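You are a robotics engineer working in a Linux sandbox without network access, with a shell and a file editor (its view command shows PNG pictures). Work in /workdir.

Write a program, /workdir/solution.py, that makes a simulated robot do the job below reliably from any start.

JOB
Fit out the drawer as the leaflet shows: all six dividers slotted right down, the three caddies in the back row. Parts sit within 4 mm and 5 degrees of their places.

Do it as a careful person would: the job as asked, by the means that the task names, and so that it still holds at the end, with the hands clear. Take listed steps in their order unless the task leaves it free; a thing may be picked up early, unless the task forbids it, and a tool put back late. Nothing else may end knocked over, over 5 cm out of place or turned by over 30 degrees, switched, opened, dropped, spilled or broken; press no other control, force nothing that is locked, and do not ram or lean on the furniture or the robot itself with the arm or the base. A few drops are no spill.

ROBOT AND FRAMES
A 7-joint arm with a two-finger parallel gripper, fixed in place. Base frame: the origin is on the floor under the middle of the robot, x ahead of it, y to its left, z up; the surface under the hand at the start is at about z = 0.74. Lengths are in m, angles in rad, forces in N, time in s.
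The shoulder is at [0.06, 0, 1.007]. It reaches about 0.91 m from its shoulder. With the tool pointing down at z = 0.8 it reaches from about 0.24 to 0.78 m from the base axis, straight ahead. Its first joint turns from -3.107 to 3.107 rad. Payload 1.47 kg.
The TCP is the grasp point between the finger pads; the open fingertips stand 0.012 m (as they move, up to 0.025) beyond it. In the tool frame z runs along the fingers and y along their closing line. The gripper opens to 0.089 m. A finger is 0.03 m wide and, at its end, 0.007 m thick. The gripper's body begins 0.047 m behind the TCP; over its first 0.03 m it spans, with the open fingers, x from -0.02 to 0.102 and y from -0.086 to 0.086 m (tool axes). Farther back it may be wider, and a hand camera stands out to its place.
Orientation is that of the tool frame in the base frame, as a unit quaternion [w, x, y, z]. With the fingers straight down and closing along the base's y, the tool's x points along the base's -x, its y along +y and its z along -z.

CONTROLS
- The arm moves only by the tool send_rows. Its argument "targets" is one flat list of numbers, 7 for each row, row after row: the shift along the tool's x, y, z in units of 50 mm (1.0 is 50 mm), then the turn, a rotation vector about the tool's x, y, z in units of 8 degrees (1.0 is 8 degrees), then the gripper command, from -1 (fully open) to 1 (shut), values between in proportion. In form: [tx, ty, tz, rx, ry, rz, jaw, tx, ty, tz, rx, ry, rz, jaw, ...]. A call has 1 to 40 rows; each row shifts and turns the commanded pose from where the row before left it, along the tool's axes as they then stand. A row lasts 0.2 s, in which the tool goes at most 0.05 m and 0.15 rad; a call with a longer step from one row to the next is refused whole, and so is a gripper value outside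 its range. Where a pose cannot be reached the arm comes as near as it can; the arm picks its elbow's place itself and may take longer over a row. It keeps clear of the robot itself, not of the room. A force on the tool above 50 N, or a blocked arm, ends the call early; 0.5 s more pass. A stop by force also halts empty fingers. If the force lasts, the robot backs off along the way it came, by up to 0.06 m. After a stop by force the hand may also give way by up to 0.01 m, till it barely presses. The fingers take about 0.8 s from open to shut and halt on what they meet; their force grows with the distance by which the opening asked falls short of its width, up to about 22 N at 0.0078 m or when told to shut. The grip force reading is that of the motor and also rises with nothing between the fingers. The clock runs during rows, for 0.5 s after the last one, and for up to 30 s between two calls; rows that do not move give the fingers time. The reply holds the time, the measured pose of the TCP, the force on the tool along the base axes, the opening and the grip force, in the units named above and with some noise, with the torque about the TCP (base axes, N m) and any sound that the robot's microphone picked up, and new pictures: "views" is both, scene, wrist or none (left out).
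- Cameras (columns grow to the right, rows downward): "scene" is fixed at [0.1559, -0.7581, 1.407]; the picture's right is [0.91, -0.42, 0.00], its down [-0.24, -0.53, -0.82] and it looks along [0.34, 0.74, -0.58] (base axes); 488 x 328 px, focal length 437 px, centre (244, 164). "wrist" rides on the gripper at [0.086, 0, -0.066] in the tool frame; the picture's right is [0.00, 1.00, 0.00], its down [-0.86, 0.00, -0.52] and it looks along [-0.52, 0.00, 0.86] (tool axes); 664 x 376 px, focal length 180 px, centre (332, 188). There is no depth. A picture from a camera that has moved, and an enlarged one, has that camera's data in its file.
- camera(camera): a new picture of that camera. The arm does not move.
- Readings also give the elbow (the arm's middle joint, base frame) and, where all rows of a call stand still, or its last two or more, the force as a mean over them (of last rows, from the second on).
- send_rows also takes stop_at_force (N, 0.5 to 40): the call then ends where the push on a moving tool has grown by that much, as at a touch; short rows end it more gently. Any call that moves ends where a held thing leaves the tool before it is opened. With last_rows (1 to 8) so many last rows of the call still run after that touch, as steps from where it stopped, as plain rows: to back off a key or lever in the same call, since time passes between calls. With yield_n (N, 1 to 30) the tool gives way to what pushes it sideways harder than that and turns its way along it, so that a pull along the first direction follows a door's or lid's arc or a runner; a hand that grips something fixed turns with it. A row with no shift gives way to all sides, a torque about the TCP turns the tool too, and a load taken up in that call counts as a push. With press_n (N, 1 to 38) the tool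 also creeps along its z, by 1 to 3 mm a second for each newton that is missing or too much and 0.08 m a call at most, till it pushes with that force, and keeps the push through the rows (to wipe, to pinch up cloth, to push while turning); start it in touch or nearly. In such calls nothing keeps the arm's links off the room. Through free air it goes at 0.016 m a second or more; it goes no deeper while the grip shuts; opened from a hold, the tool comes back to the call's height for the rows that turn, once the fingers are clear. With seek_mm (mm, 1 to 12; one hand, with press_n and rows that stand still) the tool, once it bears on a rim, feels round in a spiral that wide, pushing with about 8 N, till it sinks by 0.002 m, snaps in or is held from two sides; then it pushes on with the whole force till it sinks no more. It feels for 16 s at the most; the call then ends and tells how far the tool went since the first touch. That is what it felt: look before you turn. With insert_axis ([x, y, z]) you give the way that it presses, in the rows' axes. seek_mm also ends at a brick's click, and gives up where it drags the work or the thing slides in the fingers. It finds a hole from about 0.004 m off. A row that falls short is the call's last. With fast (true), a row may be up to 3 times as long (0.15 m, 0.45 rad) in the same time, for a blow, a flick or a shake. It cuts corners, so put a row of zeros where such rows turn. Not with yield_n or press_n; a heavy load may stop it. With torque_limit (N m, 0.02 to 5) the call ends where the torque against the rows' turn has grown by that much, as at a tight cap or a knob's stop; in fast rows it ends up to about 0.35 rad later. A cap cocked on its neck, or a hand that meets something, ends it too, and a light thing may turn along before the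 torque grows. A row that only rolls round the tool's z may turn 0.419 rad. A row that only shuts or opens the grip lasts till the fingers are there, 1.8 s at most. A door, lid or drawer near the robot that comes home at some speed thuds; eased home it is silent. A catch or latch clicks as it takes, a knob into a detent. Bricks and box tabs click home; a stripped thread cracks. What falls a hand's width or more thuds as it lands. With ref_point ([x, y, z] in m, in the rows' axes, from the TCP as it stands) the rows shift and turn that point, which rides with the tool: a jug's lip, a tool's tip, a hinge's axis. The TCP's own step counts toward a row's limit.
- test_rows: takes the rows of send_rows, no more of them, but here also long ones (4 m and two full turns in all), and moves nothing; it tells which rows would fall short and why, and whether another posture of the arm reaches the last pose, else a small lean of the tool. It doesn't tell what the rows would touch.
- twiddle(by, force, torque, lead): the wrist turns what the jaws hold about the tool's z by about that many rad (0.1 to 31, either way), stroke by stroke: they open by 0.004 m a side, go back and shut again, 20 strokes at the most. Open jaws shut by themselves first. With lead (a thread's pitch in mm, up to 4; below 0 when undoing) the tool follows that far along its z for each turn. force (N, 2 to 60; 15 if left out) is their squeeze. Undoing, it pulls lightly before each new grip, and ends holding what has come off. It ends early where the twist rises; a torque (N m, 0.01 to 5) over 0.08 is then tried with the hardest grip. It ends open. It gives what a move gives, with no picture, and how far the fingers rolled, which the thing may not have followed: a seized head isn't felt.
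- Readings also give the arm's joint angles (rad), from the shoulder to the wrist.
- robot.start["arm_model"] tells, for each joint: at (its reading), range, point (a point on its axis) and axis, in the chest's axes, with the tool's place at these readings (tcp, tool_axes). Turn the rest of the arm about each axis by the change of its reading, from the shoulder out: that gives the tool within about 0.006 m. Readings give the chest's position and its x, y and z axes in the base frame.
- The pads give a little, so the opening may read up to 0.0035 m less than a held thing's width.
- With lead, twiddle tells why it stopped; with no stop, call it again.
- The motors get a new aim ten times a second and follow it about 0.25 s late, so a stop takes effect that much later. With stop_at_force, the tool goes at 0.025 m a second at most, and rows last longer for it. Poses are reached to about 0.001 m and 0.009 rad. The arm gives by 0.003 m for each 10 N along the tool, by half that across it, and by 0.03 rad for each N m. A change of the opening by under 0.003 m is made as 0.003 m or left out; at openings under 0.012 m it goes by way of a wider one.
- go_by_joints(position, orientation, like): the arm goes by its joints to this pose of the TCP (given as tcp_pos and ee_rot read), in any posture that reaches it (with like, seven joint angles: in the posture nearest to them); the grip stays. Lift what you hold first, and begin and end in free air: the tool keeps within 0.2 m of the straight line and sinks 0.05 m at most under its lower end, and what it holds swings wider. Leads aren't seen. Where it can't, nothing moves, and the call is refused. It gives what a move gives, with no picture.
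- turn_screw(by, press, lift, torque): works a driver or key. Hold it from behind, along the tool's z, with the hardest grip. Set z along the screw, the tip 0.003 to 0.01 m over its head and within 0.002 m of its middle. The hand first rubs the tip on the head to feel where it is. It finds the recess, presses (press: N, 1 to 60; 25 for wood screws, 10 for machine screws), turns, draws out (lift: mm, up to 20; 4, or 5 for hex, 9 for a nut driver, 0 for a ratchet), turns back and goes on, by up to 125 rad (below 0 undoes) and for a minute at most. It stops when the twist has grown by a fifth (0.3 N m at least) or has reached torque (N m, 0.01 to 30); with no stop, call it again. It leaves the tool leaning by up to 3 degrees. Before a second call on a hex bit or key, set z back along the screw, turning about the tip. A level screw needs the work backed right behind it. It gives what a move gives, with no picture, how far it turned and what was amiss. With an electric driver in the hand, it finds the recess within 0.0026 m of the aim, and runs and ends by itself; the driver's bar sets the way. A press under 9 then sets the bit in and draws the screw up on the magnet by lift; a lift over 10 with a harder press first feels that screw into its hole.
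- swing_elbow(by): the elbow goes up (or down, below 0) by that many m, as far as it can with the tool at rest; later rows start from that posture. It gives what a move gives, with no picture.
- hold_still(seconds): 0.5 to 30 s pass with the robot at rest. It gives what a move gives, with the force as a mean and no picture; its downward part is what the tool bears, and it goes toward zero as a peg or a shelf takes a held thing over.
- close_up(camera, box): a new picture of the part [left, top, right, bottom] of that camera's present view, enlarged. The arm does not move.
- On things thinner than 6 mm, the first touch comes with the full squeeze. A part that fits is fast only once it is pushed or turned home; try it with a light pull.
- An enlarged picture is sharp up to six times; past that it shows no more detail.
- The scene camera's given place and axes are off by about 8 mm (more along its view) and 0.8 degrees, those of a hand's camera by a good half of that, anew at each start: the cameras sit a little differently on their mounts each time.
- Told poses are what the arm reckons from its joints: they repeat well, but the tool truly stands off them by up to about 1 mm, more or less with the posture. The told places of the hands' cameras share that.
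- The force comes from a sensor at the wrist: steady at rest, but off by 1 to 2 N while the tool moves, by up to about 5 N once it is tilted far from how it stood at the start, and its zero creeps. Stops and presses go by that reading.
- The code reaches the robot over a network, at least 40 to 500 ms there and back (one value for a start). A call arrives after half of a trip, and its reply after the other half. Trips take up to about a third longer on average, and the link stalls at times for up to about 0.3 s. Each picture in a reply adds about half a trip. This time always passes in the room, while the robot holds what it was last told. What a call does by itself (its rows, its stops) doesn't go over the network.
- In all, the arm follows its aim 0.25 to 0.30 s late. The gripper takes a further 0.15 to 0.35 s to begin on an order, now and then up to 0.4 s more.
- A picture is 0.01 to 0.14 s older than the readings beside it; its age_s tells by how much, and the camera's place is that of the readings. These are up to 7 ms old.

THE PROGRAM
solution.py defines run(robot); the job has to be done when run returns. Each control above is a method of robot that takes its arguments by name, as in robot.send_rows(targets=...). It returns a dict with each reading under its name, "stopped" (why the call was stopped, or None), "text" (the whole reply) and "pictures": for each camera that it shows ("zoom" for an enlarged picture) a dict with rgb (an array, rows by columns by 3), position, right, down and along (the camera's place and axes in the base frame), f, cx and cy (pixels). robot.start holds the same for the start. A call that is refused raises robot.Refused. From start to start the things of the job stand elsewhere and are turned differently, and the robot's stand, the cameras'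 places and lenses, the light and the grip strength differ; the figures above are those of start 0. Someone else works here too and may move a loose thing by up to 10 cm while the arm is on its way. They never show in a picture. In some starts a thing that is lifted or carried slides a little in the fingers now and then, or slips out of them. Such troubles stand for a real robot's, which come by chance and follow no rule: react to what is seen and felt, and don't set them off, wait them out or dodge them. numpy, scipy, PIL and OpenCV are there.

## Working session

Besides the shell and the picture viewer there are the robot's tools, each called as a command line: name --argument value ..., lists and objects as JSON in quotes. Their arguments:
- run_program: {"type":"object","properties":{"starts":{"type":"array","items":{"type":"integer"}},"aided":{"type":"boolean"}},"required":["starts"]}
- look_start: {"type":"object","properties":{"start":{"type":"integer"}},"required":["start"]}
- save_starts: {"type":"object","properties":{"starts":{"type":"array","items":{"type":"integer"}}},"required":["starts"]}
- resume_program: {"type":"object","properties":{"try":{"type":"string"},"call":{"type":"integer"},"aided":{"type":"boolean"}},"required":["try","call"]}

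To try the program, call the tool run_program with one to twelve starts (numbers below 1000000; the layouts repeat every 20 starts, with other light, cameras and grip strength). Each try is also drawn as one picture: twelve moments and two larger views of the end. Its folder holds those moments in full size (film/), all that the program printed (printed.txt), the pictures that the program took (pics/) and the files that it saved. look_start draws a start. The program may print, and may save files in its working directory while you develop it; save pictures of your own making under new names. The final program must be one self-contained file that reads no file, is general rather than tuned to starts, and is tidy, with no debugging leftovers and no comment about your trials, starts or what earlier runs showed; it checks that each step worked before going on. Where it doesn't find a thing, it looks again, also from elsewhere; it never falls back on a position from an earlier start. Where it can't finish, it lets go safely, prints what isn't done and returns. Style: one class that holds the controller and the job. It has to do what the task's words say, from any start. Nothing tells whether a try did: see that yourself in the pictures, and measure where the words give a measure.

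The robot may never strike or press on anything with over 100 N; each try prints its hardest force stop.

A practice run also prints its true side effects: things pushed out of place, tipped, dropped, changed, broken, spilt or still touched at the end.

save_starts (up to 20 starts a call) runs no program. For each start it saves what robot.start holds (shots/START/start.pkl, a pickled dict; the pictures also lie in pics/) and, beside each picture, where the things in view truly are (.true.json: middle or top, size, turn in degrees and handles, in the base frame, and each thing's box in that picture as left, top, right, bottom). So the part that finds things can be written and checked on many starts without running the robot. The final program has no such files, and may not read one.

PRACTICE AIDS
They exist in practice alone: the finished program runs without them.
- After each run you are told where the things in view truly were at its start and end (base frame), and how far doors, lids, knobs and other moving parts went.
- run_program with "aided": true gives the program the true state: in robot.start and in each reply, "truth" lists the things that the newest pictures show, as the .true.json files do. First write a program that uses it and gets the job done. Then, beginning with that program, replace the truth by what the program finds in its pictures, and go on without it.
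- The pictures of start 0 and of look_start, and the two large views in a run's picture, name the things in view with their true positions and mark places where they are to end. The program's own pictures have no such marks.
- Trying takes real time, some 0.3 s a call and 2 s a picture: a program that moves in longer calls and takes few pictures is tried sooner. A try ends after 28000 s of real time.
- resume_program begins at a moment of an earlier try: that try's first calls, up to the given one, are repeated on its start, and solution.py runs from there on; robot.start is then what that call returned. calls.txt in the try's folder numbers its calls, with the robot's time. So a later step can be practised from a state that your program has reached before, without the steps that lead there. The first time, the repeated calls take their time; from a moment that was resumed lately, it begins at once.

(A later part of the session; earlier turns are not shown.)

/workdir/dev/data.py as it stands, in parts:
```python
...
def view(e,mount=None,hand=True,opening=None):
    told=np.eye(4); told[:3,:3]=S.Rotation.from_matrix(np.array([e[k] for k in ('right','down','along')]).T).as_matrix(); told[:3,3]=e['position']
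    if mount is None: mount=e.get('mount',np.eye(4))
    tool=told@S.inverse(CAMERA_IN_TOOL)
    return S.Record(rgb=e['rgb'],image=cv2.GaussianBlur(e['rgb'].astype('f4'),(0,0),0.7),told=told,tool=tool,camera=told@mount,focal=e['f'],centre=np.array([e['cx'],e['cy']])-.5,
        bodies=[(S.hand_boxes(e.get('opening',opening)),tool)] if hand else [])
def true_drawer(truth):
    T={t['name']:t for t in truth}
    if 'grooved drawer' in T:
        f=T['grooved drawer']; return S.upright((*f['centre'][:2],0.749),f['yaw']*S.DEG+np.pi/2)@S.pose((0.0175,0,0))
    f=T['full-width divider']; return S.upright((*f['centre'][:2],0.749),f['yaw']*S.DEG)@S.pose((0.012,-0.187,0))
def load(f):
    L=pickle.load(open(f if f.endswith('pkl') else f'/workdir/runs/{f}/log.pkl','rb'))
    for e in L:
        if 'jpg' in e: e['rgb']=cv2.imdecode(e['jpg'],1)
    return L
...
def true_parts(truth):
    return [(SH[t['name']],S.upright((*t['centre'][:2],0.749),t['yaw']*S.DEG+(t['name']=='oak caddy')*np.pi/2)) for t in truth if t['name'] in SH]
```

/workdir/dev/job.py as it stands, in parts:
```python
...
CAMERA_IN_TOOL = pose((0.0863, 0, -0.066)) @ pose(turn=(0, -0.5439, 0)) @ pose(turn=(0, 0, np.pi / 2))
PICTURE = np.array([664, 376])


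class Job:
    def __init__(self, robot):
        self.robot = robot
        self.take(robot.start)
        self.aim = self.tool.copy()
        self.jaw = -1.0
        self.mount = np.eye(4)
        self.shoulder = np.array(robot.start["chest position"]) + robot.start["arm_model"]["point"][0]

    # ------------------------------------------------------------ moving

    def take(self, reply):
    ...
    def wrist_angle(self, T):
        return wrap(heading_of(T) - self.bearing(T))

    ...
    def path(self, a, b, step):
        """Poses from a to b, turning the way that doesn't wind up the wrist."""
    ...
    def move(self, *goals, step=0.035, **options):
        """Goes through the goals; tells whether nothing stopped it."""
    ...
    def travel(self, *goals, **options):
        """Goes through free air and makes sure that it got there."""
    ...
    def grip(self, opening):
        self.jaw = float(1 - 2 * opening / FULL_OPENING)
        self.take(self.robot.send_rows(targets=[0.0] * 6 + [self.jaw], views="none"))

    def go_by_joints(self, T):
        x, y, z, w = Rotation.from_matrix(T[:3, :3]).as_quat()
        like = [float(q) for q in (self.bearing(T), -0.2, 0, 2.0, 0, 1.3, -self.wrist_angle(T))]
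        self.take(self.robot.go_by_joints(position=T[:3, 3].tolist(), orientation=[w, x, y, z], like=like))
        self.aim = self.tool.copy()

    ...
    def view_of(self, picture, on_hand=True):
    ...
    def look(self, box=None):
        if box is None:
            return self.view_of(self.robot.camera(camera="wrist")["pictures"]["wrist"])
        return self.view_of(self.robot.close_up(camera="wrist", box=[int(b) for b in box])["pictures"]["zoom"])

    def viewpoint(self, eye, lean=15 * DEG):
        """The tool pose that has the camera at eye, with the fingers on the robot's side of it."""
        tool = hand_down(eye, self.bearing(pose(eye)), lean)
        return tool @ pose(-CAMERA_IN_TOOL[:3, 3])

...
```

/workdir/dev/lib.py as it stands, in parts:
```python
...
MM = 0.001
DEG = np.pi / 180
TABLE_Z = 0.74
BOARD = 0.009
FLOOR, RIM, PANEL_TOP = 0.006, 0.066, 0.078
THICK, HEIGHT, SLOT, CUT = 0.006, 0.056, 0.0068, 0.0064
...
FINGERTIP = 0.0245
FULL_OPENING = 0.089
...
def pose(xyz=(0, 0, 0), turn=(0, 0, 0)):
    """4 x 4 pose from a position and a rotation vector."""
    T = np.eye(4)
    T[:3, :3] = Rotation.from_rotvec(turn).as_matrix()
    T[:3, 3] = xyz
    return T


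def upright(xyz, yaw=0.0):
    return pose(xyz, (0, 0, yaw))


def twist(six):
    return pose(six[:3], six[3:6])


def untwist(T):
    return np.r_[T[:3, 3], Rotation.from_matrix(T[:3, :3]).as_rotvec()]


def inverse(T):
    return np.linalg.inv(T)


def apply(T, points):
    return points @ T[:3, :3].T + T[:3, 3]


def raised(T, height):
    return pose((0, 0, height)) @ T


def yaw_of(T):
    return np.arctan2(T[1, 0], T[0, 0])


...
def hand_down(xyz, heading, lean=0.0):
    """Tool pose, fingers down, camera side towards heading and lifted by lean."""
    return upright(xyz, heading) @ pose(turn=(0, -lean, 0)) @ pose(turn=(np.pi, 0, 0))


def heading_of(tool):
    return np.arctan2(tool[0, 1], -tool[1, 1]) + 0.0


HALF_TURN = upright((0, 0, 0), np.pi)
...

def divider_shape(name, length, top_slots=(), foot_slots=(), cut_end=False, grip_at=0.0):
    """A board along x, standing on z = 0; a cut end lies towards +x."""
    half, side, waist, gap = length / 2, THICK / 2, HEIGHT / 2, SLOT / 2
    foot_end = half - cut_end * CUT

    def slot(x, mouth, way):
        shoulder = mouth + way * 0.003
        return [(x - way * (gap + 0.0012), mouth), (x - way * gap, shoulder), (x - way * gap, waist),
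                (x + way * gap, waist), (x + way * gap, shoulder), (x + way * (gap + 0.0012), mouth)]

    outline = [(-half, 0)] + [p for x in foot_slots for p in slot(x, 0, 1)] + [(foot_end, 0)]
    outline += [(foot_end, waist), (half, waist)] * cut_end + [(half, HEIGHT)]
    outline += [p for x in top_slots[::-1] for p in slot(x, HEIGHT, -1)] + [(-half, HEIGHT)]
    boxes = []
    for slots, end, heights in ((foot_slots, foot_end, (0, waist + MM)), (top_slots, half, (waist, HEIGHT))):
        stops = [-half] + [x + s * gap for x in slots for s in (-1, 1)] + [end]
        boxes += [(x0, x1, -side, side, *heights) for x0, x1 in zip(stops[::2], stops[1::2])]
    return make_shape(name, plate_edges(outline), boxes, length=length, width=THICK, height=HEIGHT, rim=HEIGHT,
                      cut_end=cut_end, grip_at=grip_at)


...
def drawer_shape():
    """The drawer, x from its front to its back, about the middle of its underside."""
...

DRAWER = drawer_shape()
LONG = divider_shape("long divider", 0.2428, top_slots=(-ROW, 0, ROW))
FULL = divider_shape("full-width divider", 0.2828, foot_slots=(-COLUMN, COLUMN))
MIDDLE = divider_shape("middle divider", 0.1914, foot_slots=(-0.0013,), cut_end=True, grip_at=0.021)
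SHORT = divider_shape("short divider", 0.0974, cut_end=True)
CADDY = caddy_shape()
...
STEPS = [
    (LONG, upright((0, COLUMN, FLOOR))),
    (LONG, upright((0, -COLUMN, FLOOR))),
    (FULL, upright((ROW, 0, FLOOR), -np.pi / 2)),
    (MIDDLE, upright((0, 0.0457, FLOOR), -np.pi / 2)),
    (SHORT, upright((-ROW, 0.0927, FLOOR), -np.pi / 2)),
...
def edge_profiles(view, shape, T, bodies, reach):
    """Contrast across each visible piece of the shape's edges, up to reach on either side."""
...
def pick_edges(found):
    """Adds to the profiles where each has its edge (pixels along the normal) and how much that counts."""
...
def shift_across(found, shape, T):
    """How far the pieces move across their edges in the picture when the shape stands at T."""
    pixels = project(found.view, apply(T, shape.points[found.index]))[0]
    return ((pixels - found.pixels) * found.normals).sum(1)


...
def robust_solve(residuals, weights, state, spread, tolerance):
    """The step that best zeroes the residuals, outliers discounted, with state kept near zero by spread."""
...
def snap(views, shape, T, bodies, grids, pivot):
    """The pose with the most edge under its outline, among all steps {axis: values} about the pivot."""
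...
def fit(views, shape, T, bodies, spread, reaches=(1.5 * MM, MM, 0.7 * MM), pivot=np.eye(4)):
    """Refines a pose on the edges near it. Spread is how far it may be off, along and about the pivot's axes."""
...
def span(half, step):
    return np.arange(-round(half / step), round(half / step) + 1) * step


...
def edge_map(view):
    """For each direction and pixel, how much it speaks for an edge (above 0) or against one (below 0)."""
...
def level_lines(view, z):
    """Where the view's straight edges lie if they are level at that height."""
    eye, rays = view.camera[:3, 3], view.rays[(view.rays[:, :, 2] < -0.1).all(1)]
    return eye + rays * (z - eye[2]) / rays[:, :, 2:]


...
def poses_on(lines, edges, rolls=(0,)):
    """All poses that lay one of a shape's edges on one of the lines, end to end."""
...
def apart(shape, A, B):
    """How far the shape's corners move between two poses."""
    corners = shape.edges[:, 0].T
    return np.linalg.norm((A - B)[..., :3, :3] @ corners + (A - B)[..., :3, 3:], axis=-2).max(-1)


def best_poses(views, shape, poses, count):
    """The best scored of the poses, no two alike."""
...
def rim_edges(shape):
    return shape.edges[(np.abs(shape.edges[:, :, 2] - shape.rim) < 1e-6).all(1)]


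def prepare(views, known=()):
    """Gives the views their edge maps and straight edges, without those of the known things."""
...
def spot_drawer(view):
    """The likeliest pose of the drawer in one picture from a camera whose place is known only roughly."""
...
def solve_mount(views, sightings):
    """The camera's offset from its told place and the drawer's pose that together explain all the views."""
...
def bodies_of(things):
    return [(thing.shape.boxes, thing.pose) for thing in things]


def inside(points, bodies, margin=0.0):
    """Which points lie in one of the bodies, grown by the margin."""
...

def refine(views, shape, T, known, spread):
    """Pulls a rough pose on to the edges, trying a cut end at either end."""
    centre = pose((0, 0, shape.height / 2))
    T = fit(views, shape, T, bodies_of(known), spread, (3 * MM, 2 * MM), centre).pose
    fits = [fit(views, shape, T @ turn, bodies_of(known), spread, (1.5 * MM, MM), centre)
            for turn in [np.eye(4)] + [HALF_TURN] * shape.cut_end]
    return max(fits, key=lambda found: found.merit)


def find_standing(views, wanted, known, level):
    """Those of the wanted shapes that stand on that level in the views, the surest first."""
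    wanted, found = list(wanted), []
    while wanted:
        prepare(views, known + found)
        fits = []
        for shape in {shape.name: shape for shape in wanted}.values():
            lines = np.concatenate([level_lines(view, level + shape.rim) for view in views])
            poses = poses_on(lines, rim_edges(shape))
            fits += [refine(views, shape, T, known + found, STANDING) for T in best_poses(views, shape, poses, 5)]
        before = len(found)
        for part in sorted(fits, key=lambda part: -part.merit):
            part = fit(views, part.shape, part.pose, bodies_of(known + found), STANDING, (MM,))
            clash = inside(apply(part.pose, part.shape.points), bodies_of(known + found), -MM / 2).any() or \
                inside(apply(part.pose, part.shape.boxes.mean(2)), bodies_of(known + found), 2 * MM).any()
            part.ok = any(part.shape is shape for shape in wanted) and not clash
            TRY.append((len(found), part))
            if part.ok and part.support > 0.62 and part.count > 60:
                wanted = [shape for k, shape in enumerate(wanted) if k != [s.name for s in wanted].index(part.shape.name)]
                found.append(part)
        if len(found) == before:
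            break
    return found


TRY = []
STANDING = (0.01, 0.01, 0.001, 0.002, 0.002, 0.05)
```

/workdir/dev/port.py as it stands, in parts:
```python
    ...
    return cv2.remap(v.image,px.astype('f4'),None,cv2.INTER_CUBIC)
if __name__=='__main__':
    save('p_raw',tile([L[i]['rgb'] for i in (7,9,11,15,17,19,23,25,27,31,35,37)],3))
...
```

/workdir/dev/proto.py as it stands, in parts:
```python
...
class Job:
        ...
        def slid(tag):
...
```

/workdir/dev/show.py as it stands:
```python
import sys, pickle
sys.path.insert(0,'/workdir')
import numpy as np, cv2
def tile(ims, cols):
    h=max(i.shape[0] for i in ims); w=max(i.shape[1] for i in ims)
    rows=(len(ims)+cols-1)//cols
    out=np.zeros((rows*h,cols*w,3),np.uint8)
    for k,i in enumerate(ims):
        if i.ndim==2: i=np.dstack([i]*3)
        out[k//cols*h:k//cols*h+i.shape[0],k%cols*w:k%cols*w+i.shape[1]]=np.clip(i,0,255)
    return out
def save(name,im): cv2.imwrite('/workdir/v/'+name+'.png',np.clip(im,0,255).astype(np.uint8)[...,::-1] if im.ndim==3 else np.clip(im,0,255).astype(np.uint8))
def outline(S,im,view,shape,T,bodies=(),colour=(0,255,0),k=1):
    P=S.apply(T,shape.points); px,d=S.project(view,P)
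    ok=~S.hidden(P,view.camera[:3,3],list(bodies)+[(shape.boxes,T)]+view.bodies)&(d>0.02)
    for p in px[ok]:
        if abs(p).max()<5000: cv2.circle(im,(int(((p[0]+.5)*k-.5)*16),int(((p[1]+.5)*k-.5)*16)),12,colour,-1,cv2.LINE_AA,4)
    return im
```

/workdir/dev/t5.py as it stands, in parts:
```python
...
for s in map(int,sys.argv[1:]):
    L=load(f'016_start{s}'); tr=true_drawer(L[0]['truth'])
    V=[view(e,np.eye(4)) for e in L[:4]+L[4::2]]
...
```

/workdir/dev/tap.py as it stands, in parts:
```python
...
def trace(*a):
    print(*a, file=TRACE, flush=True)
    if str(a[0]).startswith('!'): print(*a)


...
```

```bash
cd /workdir/dev; cat > t6.py <<'E'
from data import *
X=np.zeros(4)
def project(view, points):
    local = S.apply(S.inverse(view.camera), points)
    depth = np.maximum(local[..., 2], 1e-4)
    xy=local[..., :2] / depth[..., None]
    xy=xy*(1+X[0]+X[1]*np.minimum((xy**2).sum(-1,keepdims=True),5))+X[2:4]
    return view.centre + view.focal * xy, depth
S.project=project
for s in map(int,sys.argv[1:]):
    L=load(f'016_start{s}'); tr=true_drawer(L[0]['truth'])
    V=[view(e) for e in L[:4]+L[4::2]]
    for name,sp in (('none',[1e-6]*4),('f',[.02,1e-6,1e-6,1e-6]),('fk',[.02,.02,1e-6,1e-6]),('all',[.02]*4)):
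        st=np.zeros(16); st[:6]=S.untwist(L[-1]['mount']); D0=L[-1]['drawer']
        spread=np.array([0.01]*3+[0.02]*3+[0.05]*3+[0.002,0.002,0.1]+sp)
        def setup(d):
            z=st+d; X[:]=z[12:]
            for v in V: v.camera=v.told@S.twist(z[:6])
            return D0@S.twist(z[6:12])
        def gaps(d):
            D=setup(d); return np.concatenate([S.shift_across(f,S.DRAWER,D)-f.offset for f in F])
        for reach in (.004,.003,.002,.0015,.001):
            D=setup(0); F=[S.pick_edges(S.edge_profiles(v,S.DRAWER,D,[],reach)) for v in V]
            st=st+S.robust_solve(gaps,np.concatenate([f.weight for f in F]),st,spread,0.5)[0]
        g=gaps(0)
        print(s,name,'med %.3f'%np.median(abs(g)),'mount',st[:6]*1000,'D',S.untwist(S.inverse(tr)@setup(0))*1000,'lens',X*1000)
E
(python t6.py 3 10 0 > /tmp/a.txt &  python t6.py 8 11 7 > /tmp/b.txt; wait); cat /tmp/a.txt /tmp/b.txt
```

```text
3 none med 0.279 mount [ 0.92  1.44 -9.7   5.1  -3.01  8.15] D [-0.46  0.54 -1.05  0.38  0.74  2.02] lens [-0. -0.  0. -0.]
3 f med 0.275 mount [ 0.93  1.59 -9.1   5.7  -3.05  8.19] D [-0.45  0.54 -1.04  0.44  0.68  1.96] lens [-2.49 -0.    0.   -0.  ]
3 fk med 0.282 mount [ 0.72  1.74 -8.77  6.33 -2.39  8.27] D [-0.41  0.51 -1.08  0.36 -1.41  1.86] lens [-2.21 -1.09  0.   -0.  ]
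3 all med 0.271 mount [ 1.77  1.32 -7.2   8.41 -2.15  8.25] D [-0.45  0.5  -1.16  0.29 -1.35  1.42] lens [-7.63 -1.31  4.57 -3.83]
10 none med 0.281 mount [-1.31  1.25 -5.87 -4.79  6.02 -0.37] D [ 0.47  1.86 -0.43  0.67 -0.79  3.8 ] lens [-0. -0. -0.  0.]
10 f med 0.281 mount [-1.3   1.4  -5.36 -4.17  6.01 -0.35] D [ 0.48  1.85 -0.41  0.68 -0.77  3.76] lens [-2.19 -0.   -0.   -0.  ]
10 fk med 0.278 mount [-1.33  1.51 -5.06 -3.63  6.12 -0.26] D [ 0.51  1.84 -0.46  0.62 -1.74  3.73] lens [-2.63 -0.43 -0.   -0.  ]
10 all med 0.279 mount [-1.37  1.21 -3.83 -2.11  6.13 -0.23] D [ 0.51  1.84 -0.41  0.44 -1.54  3.66] lens [-7.43 -0.53 -0.19 -2.83]
0 none med 0.151 mount [-0.74  5.95  4.96  2.17  1.44  1.25] D [-0.25  0.27 -1.91 -0.01  0.84  0.42] lens [ 0. -0.  0. -0.]
0 f med 0.151 mount [-0.74  5.78  4.39  1.47  1.45  1.25] D [-0.26  0.27 -1.91 -0.    0.87  0.43] lens [ 2.46 -0.    0.   -0.  ]
0 fk med 0.149 mount [-0.74  5.8   4.44  1.56  1.45  1.25] D [-0.25  0.27 -1.92 -0.    0.66  0.42] lens [ 2.44 -0.1   0.   -0.  ]
0 all med 0.147 mount [-0.37  5.33  5.83  3.22  1.39  1.24] D [-0.25  0.26 -1.89  0.05  0.89  0.21] lens [-3.13 -0.26  1.48 -3.67]
8 none med 0.146 mount [-2.    0.4   7.15  4.72  4.13  4.37] D [-0.17 -0.29 -0.32 -1.29  2.59  0.95] lens [ 0. -0.  0. -0.]
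8 f med 0.145 mount [-2.    0.35  6.98  4.5   4.14  4.37] D [-0.18 -0.29 -0.33 -1.3   2.59  0.95] lens [ 0.81 -0.    0.    0.  ]
8 fk med 0.137 mount [-2.03  0.44  7.09  4.9   4.25  4.39] D [-0.14 -0.28 -0.36 -1.36  1.58  0.98] lens [ 1.08 -0.46  0.   -0.  ]
8 all med 0.136 mount [-1.85  0.4   7.17  5.    4.25  4.4 ] D [-0.14 -0.28 -0.35 -1.32  1.6   0.88] lens [ 0.76 -0.46  0.79 -0.28]
11 none med 0.178 mount [ -0.83  -1.74 -12.69  -3.03  -9.44   2.64] D [ 1.65  0.47 -0.44 -0.87 -1.96  0.92] lens [-0. -0. -0.  0.]
11 f med 0.177 mount [ -0.84  -1.56 -12.05  -2.26  -9.41   2.66] D [ 1.66  0.46 -0.43 -0.89 -1.98  0.9 ] lens [-2.7 -0.  -0.   0. ]
11 fk med 0.174 mount [ -0.87  -1.5  -11.9   -1.98  -9.34   2.69] D [ 1.7   0.47 -0.46 -0.93 -2.79  0.9 ] lens [-2.68 -0.4  -0.   -0.  ]
11 all med 0.174 mount [ -0.94  -1.57 -11.7   -1.75  -9.32   2.69] D [ 1.7   0.47 -0.45 -0.97 -2.76  0.93] lens [-3.47 -0.41 -0.25 -0.5 ]
7 none med 0.207 mount [  2.86  -1.4   -4.45  -2.65   1.91 -10.34] D [ 0.73  0.29 -0.85 -0.51  1.31  0.4 ] lens [-0. -0. -0.  0.]
7 f med 0.208 mount [  2.86  -1.27  -3.97  -2.1    1.91 -10.37] D [ 0.74  0.29 -0.86 -0.51  1.31  0.42] lens [-2.03 -0.   -0.    0.  ]
7 fk med 0.206 mount [  2.93  -1.11  -3.54  -1.36   1.68 -10.45] D [ 0.79  0.29 -0.92 -0.48  0.01  0.44] lens [-2.64 -0.65 -0.    0.  ]
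7 all med 0.205 mount [  2.77  -1.04  -3.78  -1.65   1.69 -10.47] D [ 0.79  0.3  -0.93 -0.52 -0.03  0.53] lens [-1.71 -0.62 -0.68  0.62]
```

```bash
cd /workdir/dev; python - <<'E'
s=open('lib.py').read()
a=s.index('def refine('); 
s=s[:a]+'''def refine(views, shape, T, known, spread):
    """Pulls a rough pose on to the edges, trying a cut end at either end."""
    centre, bodies = pose((0, 0, shape.height / 2)), bodies_of(known)
    T = fit(views, shape, T, bodies, spread, (3 * MM, 2 * MM), centre).pose
    fits = [fit(views, shape, T @ turn, bodies, spread, (1.5 * MM, MM), centre)
            for turn in [np.eye(4)] + [HALF_TURN] * shape.cut_end]
    best = max(fits, key=lambda found: found.merit)
    best.margin = abs(fits[0].merit - fits[-1].merit)
    return best


def overlaps(part, things):
    bodies = bodies_of(things)
    return (inside(apply(part.pose, part.shape.points), bodies, -1.5 * MM).any()
            or inside(apply(part.pose, part.shape.boxes.mean(2)), bodies).any())


def find_standing(views, spot, wanted, known, level):
    """Those of the wanted shapes that stand on that level near the spot, the surest first."""
    wanted, found = [shape.name for shape in wanted], []
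    while True:
        prepare(views, known + found)
        fits, before = [], len(found)
        for shape in (shape for shape in SHAPES if shape.name in wanted):
            poses = poses_on(np.concatenate([level_lines(view, level + shape.rim) for view in views]), rim_edges(shape))
            poses = poses[np.linalg.norm(poses[:, :2, 3] - spot[:2], axis=1) < SEARCH_RADIUS]
            fits += [refine(views, shape, T, known + found, STANDING) for T in best_poses(views, shape, poses, 5)]
        for part in sorted(fits, key=lambda part: -part.merit):
            if part.shape.name in wanted and not overlaps(part, known + found):
                margin = part.margin
                part = fit(views, part.shape, part.pose, bodies_of(known + found), STANDING, (MM,))
                part.margin = margin
                TRY.append(part)
                if part.support > 0.62 and part.count > 0.5 * len(part.shape.points):
                    wanted.remove(part.shape.name)
                    found.append(part)
        if len(found) == before or not wanted:
            return found


TRY = []
SHAPES = [LONG, FULL, MIDDLE, SHORT, CADDY]
SEARCH_RADIUS = 0.17
STANDING = (0.01, 0.01, 0.001, 0.002, 0.002, 0.05)
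'''
open('lib.py','w').write(s)
E
cat > t3.py <<'E'
from data import *
import os
def calibrated(s):
    L=load(f'016_start{s}'); f=f'/tmp/cal{s}.pkl'
    if not os.path.exists(f):
        V=[view(e,np.eye(4)) for e in L[:5]+L[10:11]]; pickle.dump(S.solve_mount(V,[S.spot_drawer(v) for v in V]),open(f,'wb'))
    m,D,q=pickle.load(open(f,'rb'))
    for e in L: e['mount']=m
    return L,D
if __name__=='__main__':
  for s in map(int,sys.argv[2:]):
    L,D=calibrated(s); k=int(sys.argv[1])
    tp=true_parts([t for e in L[4:5]+L[10:11] for t in e['truth']])
    known=[S.Record(shape=S.DRAWER,pose=D)]; wanted=[sh for sh,_ in S.STEPS]
    for side in (0,1):
        V=[view(e) for e in L[4+6*side+k:10+6*side:2]]
        t=time.time(); S.TRY.clear()
        F=S.find_standing(V,S.apply(D,np.array((0,0.235*(1-2*side),0))),wanted,known,D[2,3])
        def err(f):
            c=[(S.untwist(S.inverse(T)@f.pose)) for sh,T in tp if sh is f.shape]; e=min(c,key=lambda e:np.hypot(*e[:2]))
            return '%s %.1f%s %.2f/%d%s'%(f.shape.name[:3],np.hypot(*e[:2])*1000,'F' if f.shape.cut_end and abs(e[5])>1 else '',f.support,f.count,' m%d'%f.margin if f.shape.cut_end else '')
        R=[p for p in S.TRY if all(p is not f for f in F) and p.count>40]
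        print(s,side,'%.0fs'%(time.time()-t),' | '.join(map(err,F)),' REJ',R and err(max(R,key=lambda p:p.support)))
        known+=F
        for f in F: wanted.pop([w.name for w in wanted].index(f.shape.name))
E
(python t3.py 1 0 1 2 3 4 5 > /tmp/a.txt &  python t3.py 1 6 7 8 9 10 11 > /tmp/b.txt; wait); cat /tmp/a.txt /tmp/b.txt; python -c "
import lib as S; print([len(s.points) for s in S.SHAPES+[S.DRAWER]])"
```

```text
0 0 5s lon 0.7 0.87/609 | lon 0.6 0.88/590 | ful 1.6 0.88/508  REJ sho 579.1F 0.40/122 m2
0 1 2s cad 0.9 0.89/609 | cad 0.6 0.86/450 | cad 0.9 0.79/406 | sho 1.1 0.88/260 m60 | mid 0.6 0.76/315 m41 | sho 0.4 0.84/213 m34  REJ []
1 0 5s lon 0.4 0.88/626 | lon 0.5 0.88/570 | ful 0.1 0.87/499  REJ sho 563.0F 0.35/109 m3
1 1 2s cad 1.5 0.89/604 | mid 0.7 0.95/412 m88 | cad 1.0 0.83/459 | cad 1.7 0.80/412 | sho 0.7 0.83/247 m55 | sho 0.8 0.78/208 m37  REJ []
2 0 5s lon 0.6 0.89/642 | lon 0.6 0.89/593 | ful 0.0 0.85/490  REJ sho 577.2F 0.41/131 m1
2 1 3s cad 0.7 0.88/602 | cad 0.8 0.91/420 | mid 1.2 0.91/387 m70 | cad 0.8 0.85/449 | sho 0.8 0.91/270 m78 | sho 0.9 0.85/197 m48  REJ []
3 0 4s lon 1.7 0.85/624 | lon 1.3 0.84/574 | ful 0.5 0.83/470  REJ mid 484.5 0.33/162 m2
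3 1 3s cad 0.7 0.86/596 | cad 1.0 0.82/459 | mid 1.6 0.87/376 m58 | cad 0.7 0.85/377 | sho 1.9 0.84/251 m50 | sho 1.7 0.79/170 m15  REJ []
4 0 5s lon 0.6 0.82/601 | lon 0.5 0.81/548 | ful 0.9 0.83/471  REJ sho 578.4F 0.29/92 m4
4 1 3s cad 0.3 0.74/506 | cad 0.3 0.77/379 | cad 0.2 0.74/393 | mid 0.5 0.71/304 m46 | sho 0.4 0.76/227 m46 | sho 0.2 0.70/171 m26  REJ []
5 0 4s ful 0.7 0.96/584 | lon 0.8 0.87/611 | lon 0.8 0.87/573  REJ mid 483.3F 0.44/204 m3
5 1 3s cad 0.8 0.86/586 | mid 1.1 0.99/378 m85 | cad 1.0 0.82/452 | cad 0.6 0.79/410 | sho 0.9 0.85/252 m55 | sho 0.7 0.83/213 m38  REJ []
6 0 5s lon 0.4 0.84/610 | lon 0.3 0.84/577 | ful 0.3 0.84/534  REJ mid 483.7F 0.32/159 m2
6 1 2s cad 0.2 0.88/597 | mid 1.0 0.97/366 m78 | cad 0.4 0.80/458 | cad 0.3 0.79/426 | sho 0.6 0.85/266 m69 | sho 0.6 0.80/220 m44  REJ []
7 0 5s lon 0.7 0.89/619 | ful 0.8 0.94/557 | lon 0.7 0.79/522  REJ mid 411.6F 0.39/133 m2
7 1 2s cad 0.5 0.87/590 | cad 0.6 0.84/504 | cad 0.5 0.81/428 | mid 0.6 0.86/369 m56 | sho 0.6 0.87/261 m71 | sho 0.6 0.84/234 m42  REJ []
8 0 5s lon 1.1 0.91/664 | lon 0.9 0.90/628 | ful 1.3 0.92/515  REJ sho 567.4F 0.43/133 m4
8 1 3s cad 1.1 0.81/550 | cad 0.8 0.88/444 | mid 0.8 0.91/394 m68 | cad 1.6 0.80/395 | sho 1.4 0.91/275 m85 | sho 1.3 0.80/202 m44  REJ []
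9 0 4s ful 0.9 0.94/546 | lon 0.9 0.87/628 | lon 0.8 0.89/599  REJ mid 481.3 0.39/174 m2
9 1 2s cad 0.4 0.91/622 | mid 0.9 0.99/397 m74 | cad 0.5 0.83/510 | cad 0.4 0.81/421 | sho 0.7 0.85/262 m60 | sho 0.6 0.82/240 m38  REJ []
10 0 5s ful 1.8 0.90/523 | lon 1.6 0.83/544 | lon 1.3 0.76/549  REJ mid 487.0F 0.38/176 m2
10 1 3s cad 1.2 0.85/583 | cad 0.6 0.85/387 | cad 1.6 0.77/413 | mid 1.6 0.73/318 m50 | sho 2.1 0.77/235 m38 | sho 1.6 0.66/147 m17  REJ []
11 0 5s lon 0.8 0.88/587 | ful 1.1 0.93/517 | lon 0.3 0.81/584  REJ sho 517.7F 0.33/94 m0
11 1 2s cad 0.4 0.88/598 | cad 0.1 0.86/420 | cad 0.5 0.79/426 | mid 0.4 0.81/356 m57 | sho 0.2 0.82/252 m54 | sho 0.4 0.75/180 m27  REJ []
[414, 416, 294, 166, 306, 867]
```

```bash
cd /workdir; python - <<'E'
import re,glob,numpy as np
np.set_printoptions(precision=2,suppress=True,linewidth=170)
D={}
for f in glob.glob('runs/01[23]*/full.txt'):
    shape=None
    for l in open(f):
        if l.startswith('plan'): shape=l.split()[1]
        m=re.match(r'\s+(above|first|pushed|level|down)\s+A \[(.*?)\] B \[(.*?)\] F \[(.*?)\] T \[(.*?)\]',l)
        if m: D.setdefault((shape,m[1]),[]).append(np.array(' '.join(m.groups()[1:]).split(),float))
for k in sorted(D):
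    a=np.array(D[k]); print(k,len(a),'Ax %.2f±%.2f'%(a[:,0].mean(),a[:,0].std()),'Ay,By rms',np.sqrt((a[:,[1,4]]**2).mean(0)),'max',abs(a[:,[1,4]]).max(0),'Az,Bz',a[:,[2,5]].mean(0),a[:,[2,5]].std(0),'Fz med %.1f'%np.median(a[:,8]))
E
grep -h -A12 "^plan full" runs/012_start6/full.txt | cut -c1-190
```

```text
('caddy', 'above') 14 Ax -0.10±0.38 Ay,By rms [0.35 0.36] max [0.85 0.77] Az,Bz [2.99 2.98] [0.37 0.38] Fz med 0.0
('caddy', 'down') 7 Ax 0.24±0.62 Ay,By rms [0.56 0.55] max [0.91 0.83] Az,Bz [-44.59 -44.5 ] [26.01 26.05] Fz med 4.0
('caddy', 'first') 14 Ax 0.19±0.23 Ay,By rms [0.32 0.34] max [0.67 0.86] Az,Bz [-3.25 -3.23] [0.83 0.78] Fz med 1.5
('caddy', 'level') 6 Ax 0.29±0.40 Ay,By rms [0.32 0.28] max [0.61 0.46] Az,Bz [-7.23 -7.04] [2.86 2.82] Fz med -0.1
('full-width', 'above') 12 Ax 1.34±0.38 Ay,By rms [0.7  0.49] max [1.69 1.  ] Az,Bz [ 3.38 11.55] [0.49 0.55] Fz med 0.0
('full-width', 'down') 10 Ax 0.52±0.35 Ay,By rms [0.39 0.39] max [1.05 0.78] Az,Bz [-59.54 -59.01] [1.2  1.02] Fz med 1.5
('full-width', 'first') 12 Ax 1.42±0.29 Ay,By rms [0.54 0.6 ] max [0.98 0.98] Az,Bz [-3.56  4.73] [0.47 0.56] Fz med 0.1
('full-width', 'level') 12 Ax 0.06±0.57 Ay,By rms [0.68 0.37] max [1.16 0.65] Az,Bz [-8.69 -8.39] [0.79 0.68] Fz med 0.2
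('full-width', 'pushed') 12 Ax 0.03±0.65 Ay,By rms [0.48 0.49] max [0.92 1.05] Az,Bz [-3.88  4.89] [0.52 0.75] Fz med 0.4
('long', 'above') 24 Ax 1.46±0.36 Ay,By rms [0.42 0.5 ] max [1.1  0.94] Az,Bz [ 3.14 10.73] [0.46 0.42] Fz med 0.0
('long', 'down') 24 Ax -0.00±0.43 Ay,By rms [0.41 0.45] max [1.14 0.97] Az,Bz [-60.06 -59.71] [0.43 0.38] Fz med 0.9
('long', 'first') 24 Ax 1.52±0.32 Ay,By rms [0.36 0.43] max [0.91 0.84] Az,Bz [-4.07  3.73] [0.44 0.48] Fz med 0.0
('long', 'level') 24 Ax -0.32±0.27 Ay,By rms [0.46 0.47] max [1.22 0.89] Az,Bz [-8.95 -8.5 ] [1.25 1.37] Fz med -0.1
('long', 'pushed') 24 Ax -0.30±0.40 Ay,By rms [0.34 0.41] max [0.62 1.11] Az,Bz [-4.21  3.7 ] [0.35 0.51] Fz med 0.1
('middle', 'above') 12 Ax 1.60±0.29 Ay,By rms [0.63 0.44] max [1.49 0.93] Az,Bz [3.07 9.16] [0.38 0.31] Fz med 0.0
('middle', 'down') 6 Ax -0.12±0.33 Ay,By rms [0.2  0.13] max [0.43 0.18] Az,Bz [-60.13 -60.16] [0.3  0.33] Fz med 0.8
('middle', 'first') 12 Ax 1.37±0.28 Ay,By rms [0.4  0.39] max [0.85 0.84] Az,Bz [-3.37  2.44] [1.11 1.18] Fz med 0.2
('middle', 'level') 9 Ax -0.27±0.32 Ay,By rms [0.29 0.31] max [0.53 0.6 ] Az,Bz [-8.39 -8.65] [0.8  0.75] Fz med 1.3
('middle', 'pushed') 9 Ax 0.03±0.34 Ay,By rms [0.32 0.21] max [0.56 0.37] Az,Bz [-3.88  2.45] [0.69 0.83] Fz med 0.5
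('short', 'above') 9 Ax 1.52±0.37 Ay,By rms [0.3  0.35] max [0.41 0.64] Az,Bz [3.22 6.15] [0.41 0.48] Fz med 0.0
('short', 'down') 9 Ax -0.12±0.42 Ay,By rms [0.34 0.4 ] max [0.55 0.56] Az,Bz [-60.27 -60.13] [0.37 0.31] Fz med 0.7
('short', 'first') 9 Ax 1.46±0.26 Ay,By rms [0.25 0.47] max [0.35 0.71] Az,Bz [-3.96 -0.98] [0.4  0.32] Fz med 0.2
('short', 'level') 9 Ax -0.26±0.25 Ay,By rms [0.3  0.36] max [0.69 0.66] Az,Bz [-9.2  -8.98] [0.47 0.42] Fz med 0.2
('short', 'pushed') 9 Ax -0.34±0.22 Ay,By rms [0.24 0.42] max [0.47 0.83] Az,Bz [-3.97 -0.92] [0.47 0.37] Fz med 0.2grep: runs/012_start6/full.txt: No such file or directory
```

```bash
cd /workdir/dev; python - <<'E'
s=open('lib.py').read()
s=s.replace('''DRAWER = drawer_shape()''','''def hand_points(opening):
    """Points all over the gripper's fingers and body, in the tool frame."""
    tip = FINGERTIP - 0.0125 * (opening / FULL_OPENING) ** 2
    points = [(x, y, z) for x in np.linspace(-0.02, 0.102, 16) for y in np.linspace(-0.086, 0.086, 22)
              for z in (-0.047, -0.062, -0.077) if z == -0.047 or x in (-0.02, 0.102) or abs(y) == 0.086]
    for back in np.arange(0, 0.064, 0.004):
        thickness = np.interp(back, (0, 0.03, 0.045, 0.06), (0.007, 0.01, 0.018, 0.033))
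        points += [(x, side * (opening / 2 + y), tip - back) for x in np.linspace(-0.015, 0.015, 7)
                   for y in (0, thickness / 2, thickness) for side in (-1, 1)]
    return np.array(points)


DRAWER = drawer_shape()''')
s=s.replace("cut_end=cut_end, grip_at=grip_at)","cut_end=cut_end, grip_depth=0.0115)").replace(", grip_at=0.0):","):").replace(", grip_at=0.021","").replace("cut_end=False, grip_at=0.0)","cut_end=False, grip_depth=0.005)")
s=s.replace("part.support > 0.62","part.support > 0.55")
open('lib.py','w').write(s)
j=open('job.py').read()
j=j[:j.index('    def viewpoint')]
j=j.replace('''        self.mount = np.eye(4)
''','''        self.mount = np.eye(4)
        self.drawer = None
        self.parts = []
        self.held = None
''').replace('''PICTURE = np.array([664, 376])
''','''PICTURE = np.array([664, 376])
OPEN = 0.018
CARRY = 0.11
CRUISE = 0.16
''')
j+='''    def look_at(self, points):
        """An enlarged picture of the part of the view that the points take up."""
        wide = Record(camera=self.tool @ CAMERA_IN_TOOL @ self.mount, focal=self.focal, centre=PICTURE / 2)
        pixels = np.clip(project(wide, points)[0], 0, PICTURE)
        middle, half = (pixels.max(0) + pixels.min(0)) / 2, (pixels.max(0) - pixels.min(0)) / 2 + 12
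        half = PICTURE * np.clip((half / PICTURE).max(), 0.15, 0.5)
        middle = np.clip(middle, half, PICTURE - half)
        return self.look(np.r_[middle - half, middle + half])

    def go_over(self, T):
        """Takes the empty hand to T, well above everything on the way."""
        up = self.drawer[2, 3] + CRUISE
        self.travel(raised(self.aim, max(up - self.aim[2, 3], 0)), raised(T, max(up - T[2, 3], 0)), T)

    def go_to_see(self, eye, heading, lean=15 * DEG):
        """Puts the camera at eye, leaning the hand further where the reach asks for it."""
        for lean in np.arange(lean, 61 * DEG, 5 * DEG):
            T = hand_down(eye, heading, lean) @ pose(-CAMERA_IN_TOOL[:3, 3])
            if self.stretch(T) < REACH:
                break
        self.go_over(T)

    def views_round(self, spot, height=0.24):
        frame, views = upright(spot, self.bearing(pose(spot))), []
        for x, y in ((-0.03, 0), (0.04, -0.08), (0.04, 0.08)):
            eye = apply(frame, np.array((x, y, height)))
            self.go_to_see(eye, self.bearing(pose(eye)))
            views.append(self.look_at(apply(frame, np.array([(-0.14, 0, 0), (0.14, 0, 0), (0, -0.2, 0), (0, 0.2, 0)]))))
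        return views

    def things(self, but=None):
        """The drawer and the parts whose places are known."""
        return [Record(shape=DRAWER, pose=self.drawer)] + [p for p in self.parts if p is not but and p.pose is not None]

    # ------------------------------------------------------------ the drawer and the kit

    def drawer_guesses(self):
        for name, picture in self.robot.start["pictures"].items():
            yield spot_drawer(self.view_of(picture, on_hand=name == "wrist"))
        height = self.robot.start["tcp_pos"][2]
        for bearing in np.array((0, 45, -45, 90, -90)) * DEG:
            self.go_by_joints(upright((0, 0, height), bearing) @ hand_down((0.4, 0, 0), 0, 30 * DEG))
            yield spot_drawer(self.look())

    def find_drawer(self):
        """Finds the drawer, and from six looks at it where the hand's camera truly sits."""
        for guess in self.drawer_guesses():
            if guess.support < 0.6:
                continue
            frame = upright((*guess.pose[:2, 3], TABLE_Z + BOARD), self.bearing(guess.pose))
            views, sightings = [], []
            for k, (x, y, z, turn, lean) in enumerate(CALIBRATION_POSES):
                T = frame @ hand_down((x, y, z), turn * DEG, lean * DEG)
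                self.travel(T) if k else self.go_by_joints(T)
                view = self.look()
                seen = spot_drawer(view)
                if seen.support > 0.65 and np.linalg.norm(seen.pose[:3, 3] - frame[:3, 3]) < 0.08:
                    views.append(view)
                    sightings.append(seen)
                elif not k:
                    break
            if len(views) >= 4:
                mount, drawer, quality = solve_mount(views, sightings)
                trace('cal', len(views), round(quality, 2), untwist(mount) * 1000, untwist(drawer) * 1000) #dbg
                if quality > 0.7:
                    self.mount, self.drawer, self.focal = mount, drawer, views[0].focal
                    return
        raise RuntimeError("the drawer is nowhere to be seen")

    def follow_drawer(self, views):
        """Brings the drawer's pose up to date, for it is loose, and that of the parts in it."""
        loose = [part for part in self.parts if part.pose is not None and part.place is None]
        bodies = bodies_of(loose) + [(p.shape.boxes, p.pose) for p in self.parts if p.place is not None]
        guess = snap(views, DRAWER, self.drawer, bodies, {0: span(0.005, MM), 1: span(0.005, MM)}, np.eye(4))
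        seen = fit(views, DRAWER, guess, bodies, SLIDING)
        if seen.support < 0.6:
            seen = fit(views, DRAWER, self.level(spot_drawer(views[0]).pose), bodies_of(loose), SLIDING, (0.004, 0.002, MM))
        trace('    drawer', untwist(inverse(self.drawer) @ seen.pose) * 1000, '%.2f %d' % (seen.support, seen.count)) #dbg
        if seen.support < 0.6:
            raise RuntimeError("the drawer can't be made out")
        self.drawer = self.level(seen.pose)
        for part in self.parts:
            if part.place is not None:
                part.pose = self.drawer @ part.place

    def level(self, T):
        """The drawer's pose nearest to T that only slides it on its board."""
        offset = inverse(self.drawer) @ T
        return self.drawer @ upright((*offset[:2, 3], 0), yaw_of(offset))

    def survey(self):
        """Looks all round the drawer until every part is found."""
        for x, y in ((0, 0.235), (0, -0.235), (0, 0.33), (0, -0.33), (0.15, 0), (-0.15, 0)):
            missing = [shape for shape, _ in STEPS]
            for part in self.parts:
                missing.pop([shape.name for shape in missing].index(part.shape.name))
            if not missing:
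                return
            spot = apply(self.drawer, np.array((x, y, HEIGHT)))
            for seen in find_standing(self.views_round(spot), spot, missing, self.things(), self.drawer[2, 3]):
                self.parts.append(Record(shape=seen.shape, pose=seen.pose, home=seen.pose, place=None))
                trace('found', seen.shape.name, untwist(inverse(self.drawer) @ seen.pose) * 1000, '%.2f' % seen.support, int(seen.margin)) #dbg

    # ------------------------------------------------------------ one part

    def clear(self, tool, opening, things):
        """Whether the hand has room at that pose."""
        points = apply(tool, hand_points(opening))
        return points[:, 2].min() > self.drawer[2, 3] and not inside(points, bodies_of(things), 1.5 * MM).any()

    def plan(self, part, place):
        """How to hold the part, as the tool's pose in the part's frame, and which way round it is to go in."""
        shape, options = part.shape, []
        turns = [np.eye(4)] + [HALF_TURN] * (not shape.cut_end)
        for lean in (0, 10, 20, 30, 40, 45):
            for side in turns:
                for along in (0, 0.021, 0.03) if shape is MIDDLE else (0,):
                    grasp = side @ hand_down((along, 0, shape.height - shape.grip_depth), 0, lean * DEG)
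                    for goal in (place @ turn for turn in turns):
                        tools = part.pose @ grasp, self.drawer @ goal @ grasp
                        stretch = max(self.stretch(raised(T, height)) for T in tools for height in (0, CARRY))
                        cost = lean + 1000 * along + 5000 * max(stretch - REACH, 0)
                        options.append((cost + 3 * sum(self.wrist_angle(T) ** 2 for T in tools), grasp, goal, tools))
        for cost, grasp, goal, tools in sorted(options, key=lambda option: option[0]):
            if self.clear(tools[0], OPEN, self.things()) and self.clear(tools[1], OPEN, self.things(part)):
                trace('  plan', shape.name, round(cost), untwist(grasp)[:3] * 1000, 'lean', round(np.arccos(-grasp[2, 2]) / DEG)) #dbg
                return grasp, goal
        raise RuntimeError(f"the hand has no room at the {shape.name}")

    def inspect(self, part, grasp):
        """Looks at the part from both sides of where it should be; tells whether it is there."""
        shape, views = part.shape, []
        tool = part.pose @ grasp
        frame = upright(apply(part.pose, np.array((0, 0, shape.height))), heading_of(tool))
        for side in (-1, 1):
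            self.go_to_see(apply(frame, np.array((0.3 * shape.length, side * 0.05, 0.17))), heading_of(tool))
            views.append(self.look_at(apply(part.pose, shape.points)))
        others = self.things(part)
        guess = snap(views, shape, part.pose, bodies_of(others), {0: span(0.005, MM), 1: span(0.005, MM), 2: span(0.004, MM)}, np.eye(4))
        seen = refine(views, shape, guess, others, FREE)
        trace('  inspect', untwist(inverse(part.pose) @ seen.pose) * 1000, '%.2f %d' % (seen.support, seen.count), int(seen.margin)) #dbg
        if seen.support > 0.6:
            part.pose = seen.pose
        return seen.support > 0.6

    def search(self, part):
        """Finds a part again that is not where it was."""
        spot = part.pose[:3, 3].copy()
        spot[2] = self.drawer[2, 3] + HEIGHT
        views = self.views_round(spot)
        for level in (0, FLOOR, -BOARD):
            for seen in find_standing(views, spot, [part.shape], self.things(part), self.drawer[2, 3] + level):
                part.pose = seen.pose
                return
        raise LookupError(f"the {part.shape.name} is nowhere to be seen")

    def pick_up(self, part, grasp):
        self.grip(OPEN)
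        self.go_over(raised(part.pose, 0.045) @ grasp)
        if not self.move(part.pose @ grasp, stop_at_force=6):
            raise RuntimeError(f"the fingers met something on their way to the {part.shape.name}")
        self.grip(0)
        if not 0.003 < self.reply["opening"] < 0.009:
            raise RuntimeError(f"the fingers didn't shut on the {part.shape.name}")
        self.held = Record(part=part, origin=part.pose, pose=self.between_pads(inverse(self.tool) @ part.pose))
        self.check_grip()
        self.travel(raised(self.aim, 0.02), step=0.01)
        self.travel(raised(self.aim, self.drawer[2, 3] + CARRY - self.held_pose()[2, 3]))
        self.check_grip()

    @staticmethod
    def between_pads(T):
        """The pose in the tool frame that shut fingers give to a plate near T."""
        tilt = np.cross(T[:3, 1], (0, np.sign(T[1, 1]), 0))
        T = pose(turn=tilt) @ T
        return pose((0, -T[1, 3], 0)) @ T

    def held_pose(self):
        return self.tool @ self.held.pose

    def check_grip(self):
        """Sees how the part sits in the fingers, where it may have slid."""
        part = self.held.part
        if self.reply["opening"] < 0.003:
            raise RuntimeError(f"the {part.shape.name} slipped out")
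        view = self.look((166, 0, 498, 188) if part.shape.length > 0.15 else (133, 30, 531, 255))
        seen = see_in_hand(view, part.shape, self.held.pose)
        trace('    grip', seen.change * 1000, 'err', seen.error[[0, 2, 4]] * 1000, '%.2f %d' % (seen.support, seen.count)) #dbg
        if seen.support > 0.5:
            self.held.pose = inverse(view.tool) @ seen.pose
        part.pose = self.held_pose()
        depth = apply(inverse(self.held.pose), np.array((0, 0, FINGERTIP)))[2]
        if seen.support <= 0.5 or part.shape.height - depth < 0.015:
            raise RuntimeError(f"the {part.shape.name} sits badly in the fingers")
        return view

    def insert(self, goal):
        """Lowers the held part into its place; a divider goes in one end first."""
        part = self.held.part
        half = part.shape.length / 2
        tilt, lead, push = (0, 0, 0) if part.shape is CADDY else (0.031, 0.0015, -0.0007)

        def at(depth, along=0.0, tilt=0.0):
            end = pose((along + dx - half, dy, RIM - FLOOR - depth), (0, -tilt, 0))
            return self.drawer @ goal @ end @ pose((half, 0, 0)) @ inverse(self.held.pose)

        def short_of_home():
            return (inverse(self.drawer @ goal) @ self.held_pose())[2, 3]

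        for dx, dy in np.array([(0, 0), (0, 0), (0, 0.7), (0, -0.7)]) * MM:
            for height in (CARRY - RIM, 0.008):
                self.travel(at(-height, lead, tilt))
                close = self.check_grip()
                self.follow_drawer([self.look(), close])
            self.travel(at(-0.003, lead, tilt))
            self.report(goal, 'above') #dbg
            entered = self.move(at(0.004, lead, tilt), at(0.004, push, tilt), at(0.004, push), at(0.01, push / 2), step=0.002, stop_at_force=5)
            self.report(goal, 'entered') #dbg
            if entered:
                self.check_grip()
                ends = apply(inverse(self.drawer @ goal) @ self.held_pose(), np.array([(-half, 0, 0), (half, 0, 0)]))
                entered = ends[:, 2].max() < RIM - FLOOR - 0.005
            for limit in (8, 16) * bool(entered):
                self.move(at(RIM - FLOOR + 0.003), step=0.005, stop_at_force=limit)
                self.report(goal, 'down') #dbg
                if short_of_home() > 0.0015:
                    self.check_grip()
                if short_of_home() < 0.0015:
                    return self.let_go(self.drawer @ goal)
            trace('! entry failed', part.shape.name, self.reply['time']) #dbg
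            self.travel(raised(self.aim, RIM - FLOOR + 0.01 - short_of_home()), step=0.01)
            self.check_grip()
        raise RuntimeError(f"the {part.shape.name} doesn't go in")

    def report(self, goal, tag): #dbg
        half = self.held.part.shape.length / 2 #dbg
        P = inverse(self.drawer @ goal) @ self.held_pose(); R = (self.drawer @ goal)[:3, :3] #dbg
        ends = apply(P, np.array([(-half, 0, 0), (half, 0, 0)])) - [(-half, 0, 0), (half, 0, 0)] #dbg
        trace('    %-8s' % tag, 'A', ends[0] * 1000, 'B', ends[1] * 1000, 'F', np.array(self.reply['force']) @ R, 'T', np.array(self.reply['wrist_torque']) @ R) #dbg

    def state(self): #dbg
        return dict(held=self.held and (self.held.part.shape.name, self.held.pose), parts=[(p.shape.name, p.pose) for p in self.parts], tool=self.tool) #dbg

    def let_go(self, where):
        self.grip(OPEN)
        self.held.part.pose, self.held = where, None
        self.travel(raised(self.aim, 0.045), step=0.015)

    def put_down(self):
        """Leaves the hand empty: stands a held part where it came from, or else on a wall of the drawer."""
        if self.held and self.reply["opening"] < 0.003:
            self.held.part.pose, self.held = self.held_pose(), None
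        if not self.held:
            return self.grip(OPEN)
        part, grasp = self.held.part, inverse(self.held.pose)
        if part.shape is CADDY:
            spot = part.home
        elif apart(part.shape, raised(self.held.origin, self.held_pose()[2, 3] - self.held.origin[2, 3]), self.held_pose()) < 0.02:
            spot = self.held.origin
        else:
            spots = [self.drawer @ wall @ turn for wall, length in WALLS if length > part.shape.length for turn in (np.eye(4), HALF_TURN)]
            spot = min(spots, key=lambda T: apart(part.shape, T, self.held_pose()) + 50 * max(self.stretch(T @ grasp) - REACH, 0))
        up = self.drawer[2, 3] + CARRY
        self.travel(raised(self.aim, max(up - self.held_pose()[2, 3], 0)), raised(spot, up - spot[2, 3]) @ grasp, raised(spot, 0.03) @ grasp)
        self.move(raised(spot, -0.006) @ grasp, step=0.005, stop_at_force=8)
        self.let_go(spot)

    def is_home(self, part, place):
        twins = [np.eye(4)] + [HALF_TURN] * (not part.shape.cut_end)
        return min(apart(part.shape, part.pose, self.drawer @ place @ twin) for twin in twins) < 0.003

    def do_step(self, shape, place):
        spare = [part for part in self.parts if part.shape is shape and part.place is None]
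        if not spare:
            raise LookupError(f"no {shape.name} was found")
        part = min(spare, key=lambda part: np.linalg.norm(part.pose[:3, 3] - (self.drawer @ place)[:3, 3]))
        for _ in range(8):
            try:
                self.put_down()
                grasp, goal = self.plan(part, place)
                if not self.inspect(part, grasp):
                    self.search(part)
                    continue
                if self.is_home(part, place):
                    part.place, part.pose = place, self.drawer @ place
                    return
                grasp, goal = self.plan(part, place)
                self.pick_up(part, grasp)
                self.insert(goal)
            except RuntimeError as trouble:
                trace('! trouble', self.reply['time'], shape.name, trouble) #dbg
        raise LookupError(f"the {shape.name} could not be put in")

    def run(self):
        self.find_drawer()
        self.grip(OPEN)
        self.survey()
        for shape, place in STEPS:
            self.do_step(shape, place)


def MAIN(job): #dbg
    try: job.run() #dbg
    except LookupError as e: trace('! GAVE UP', e) #dbg
'''
j=j.replace('''CRUISE = 0.16
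''','''CRUISE = 0.15
REACH = 0.63
SLIDING = (0.01, 0.01, 0.0005, 0.001, 0.001, 0.05)
FREE = (0.01, 0.01, 0.005, 0.03, 0.02, 0.05)
CALIBRATION_POSES = [(0, 0, 0.25, 0, 0), (0, 0.18, 0.22, 0, 15), (0, 0, 0.22, 70, 10), (-0.03, 0, 0.18, 0, 35),
                     (0, 0, 0.22, -70, 10), (0, -0.18, 0.22, 0, 15)]
WALLS = [(upright((0, 0.145, RIM)), 0.255), (upright((0, -0.145, RIM)), 0.255), (upright((0.125, 0, RIM), np.pi / 2), 0.3)]
''')
open('job.py','w').write(j)
E
cat >> lib.py <<'E'


def see_in_hand(view, shape, held):
    """Where a held part is that may have slid or pivoted between the pads since it sat at held."""
    T = view.tool @ held
    pivot = pose(apply(inverse(held), np.array((0, 0, 0.006))))
    view.edges = edge_map(view)
    steps = [(0, y, z, 0, pitch, 0) for y in span(0.001, 0.25 * MM) for z in np.arange(-0.026, 0.007, 0.002)
             for pitch in span(8 * DEG, DEG)]
    poses = T @ pivot @ np.array([twist(step) for step in steps]) @ inverse(pivot)
    fits = []
    for guess in [T] + best_poses([view], shape, poses, 3):
        guess = snap([view], shape, guess, [], {0: span(0.003, 0.5 * MM), 1: span(0.75 * MM, 0.25 * MM)}, pivot)
        fits.append(fit([view], shape, guess, [], (0.003, MM, 0.003, 0.001, 0.02, 0.01), (MM, 0.6 * MM, 0.4 * MM), pivot))
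    fits[0].merit *= 1.15
    best = max(fits, key=lambda found: found.merit)
    best.change = untwist(inverse(T @ pivot) @ best.pose @ pivot)
    return best
E
cat > build.sh <<'E'
#!/bin/bash
cd /workdir/dev; cat lib.py job.py tap.py "$@" > ../solution.py; cd /tmp; python -m pyflakes /workdir/solution.py 2>/dev/null; python -c "import sys; sys.path.insert(0,'/workdir'); import solution"
E
chmod +x build.sh; ./build.sh
```

```text
(no output)
```

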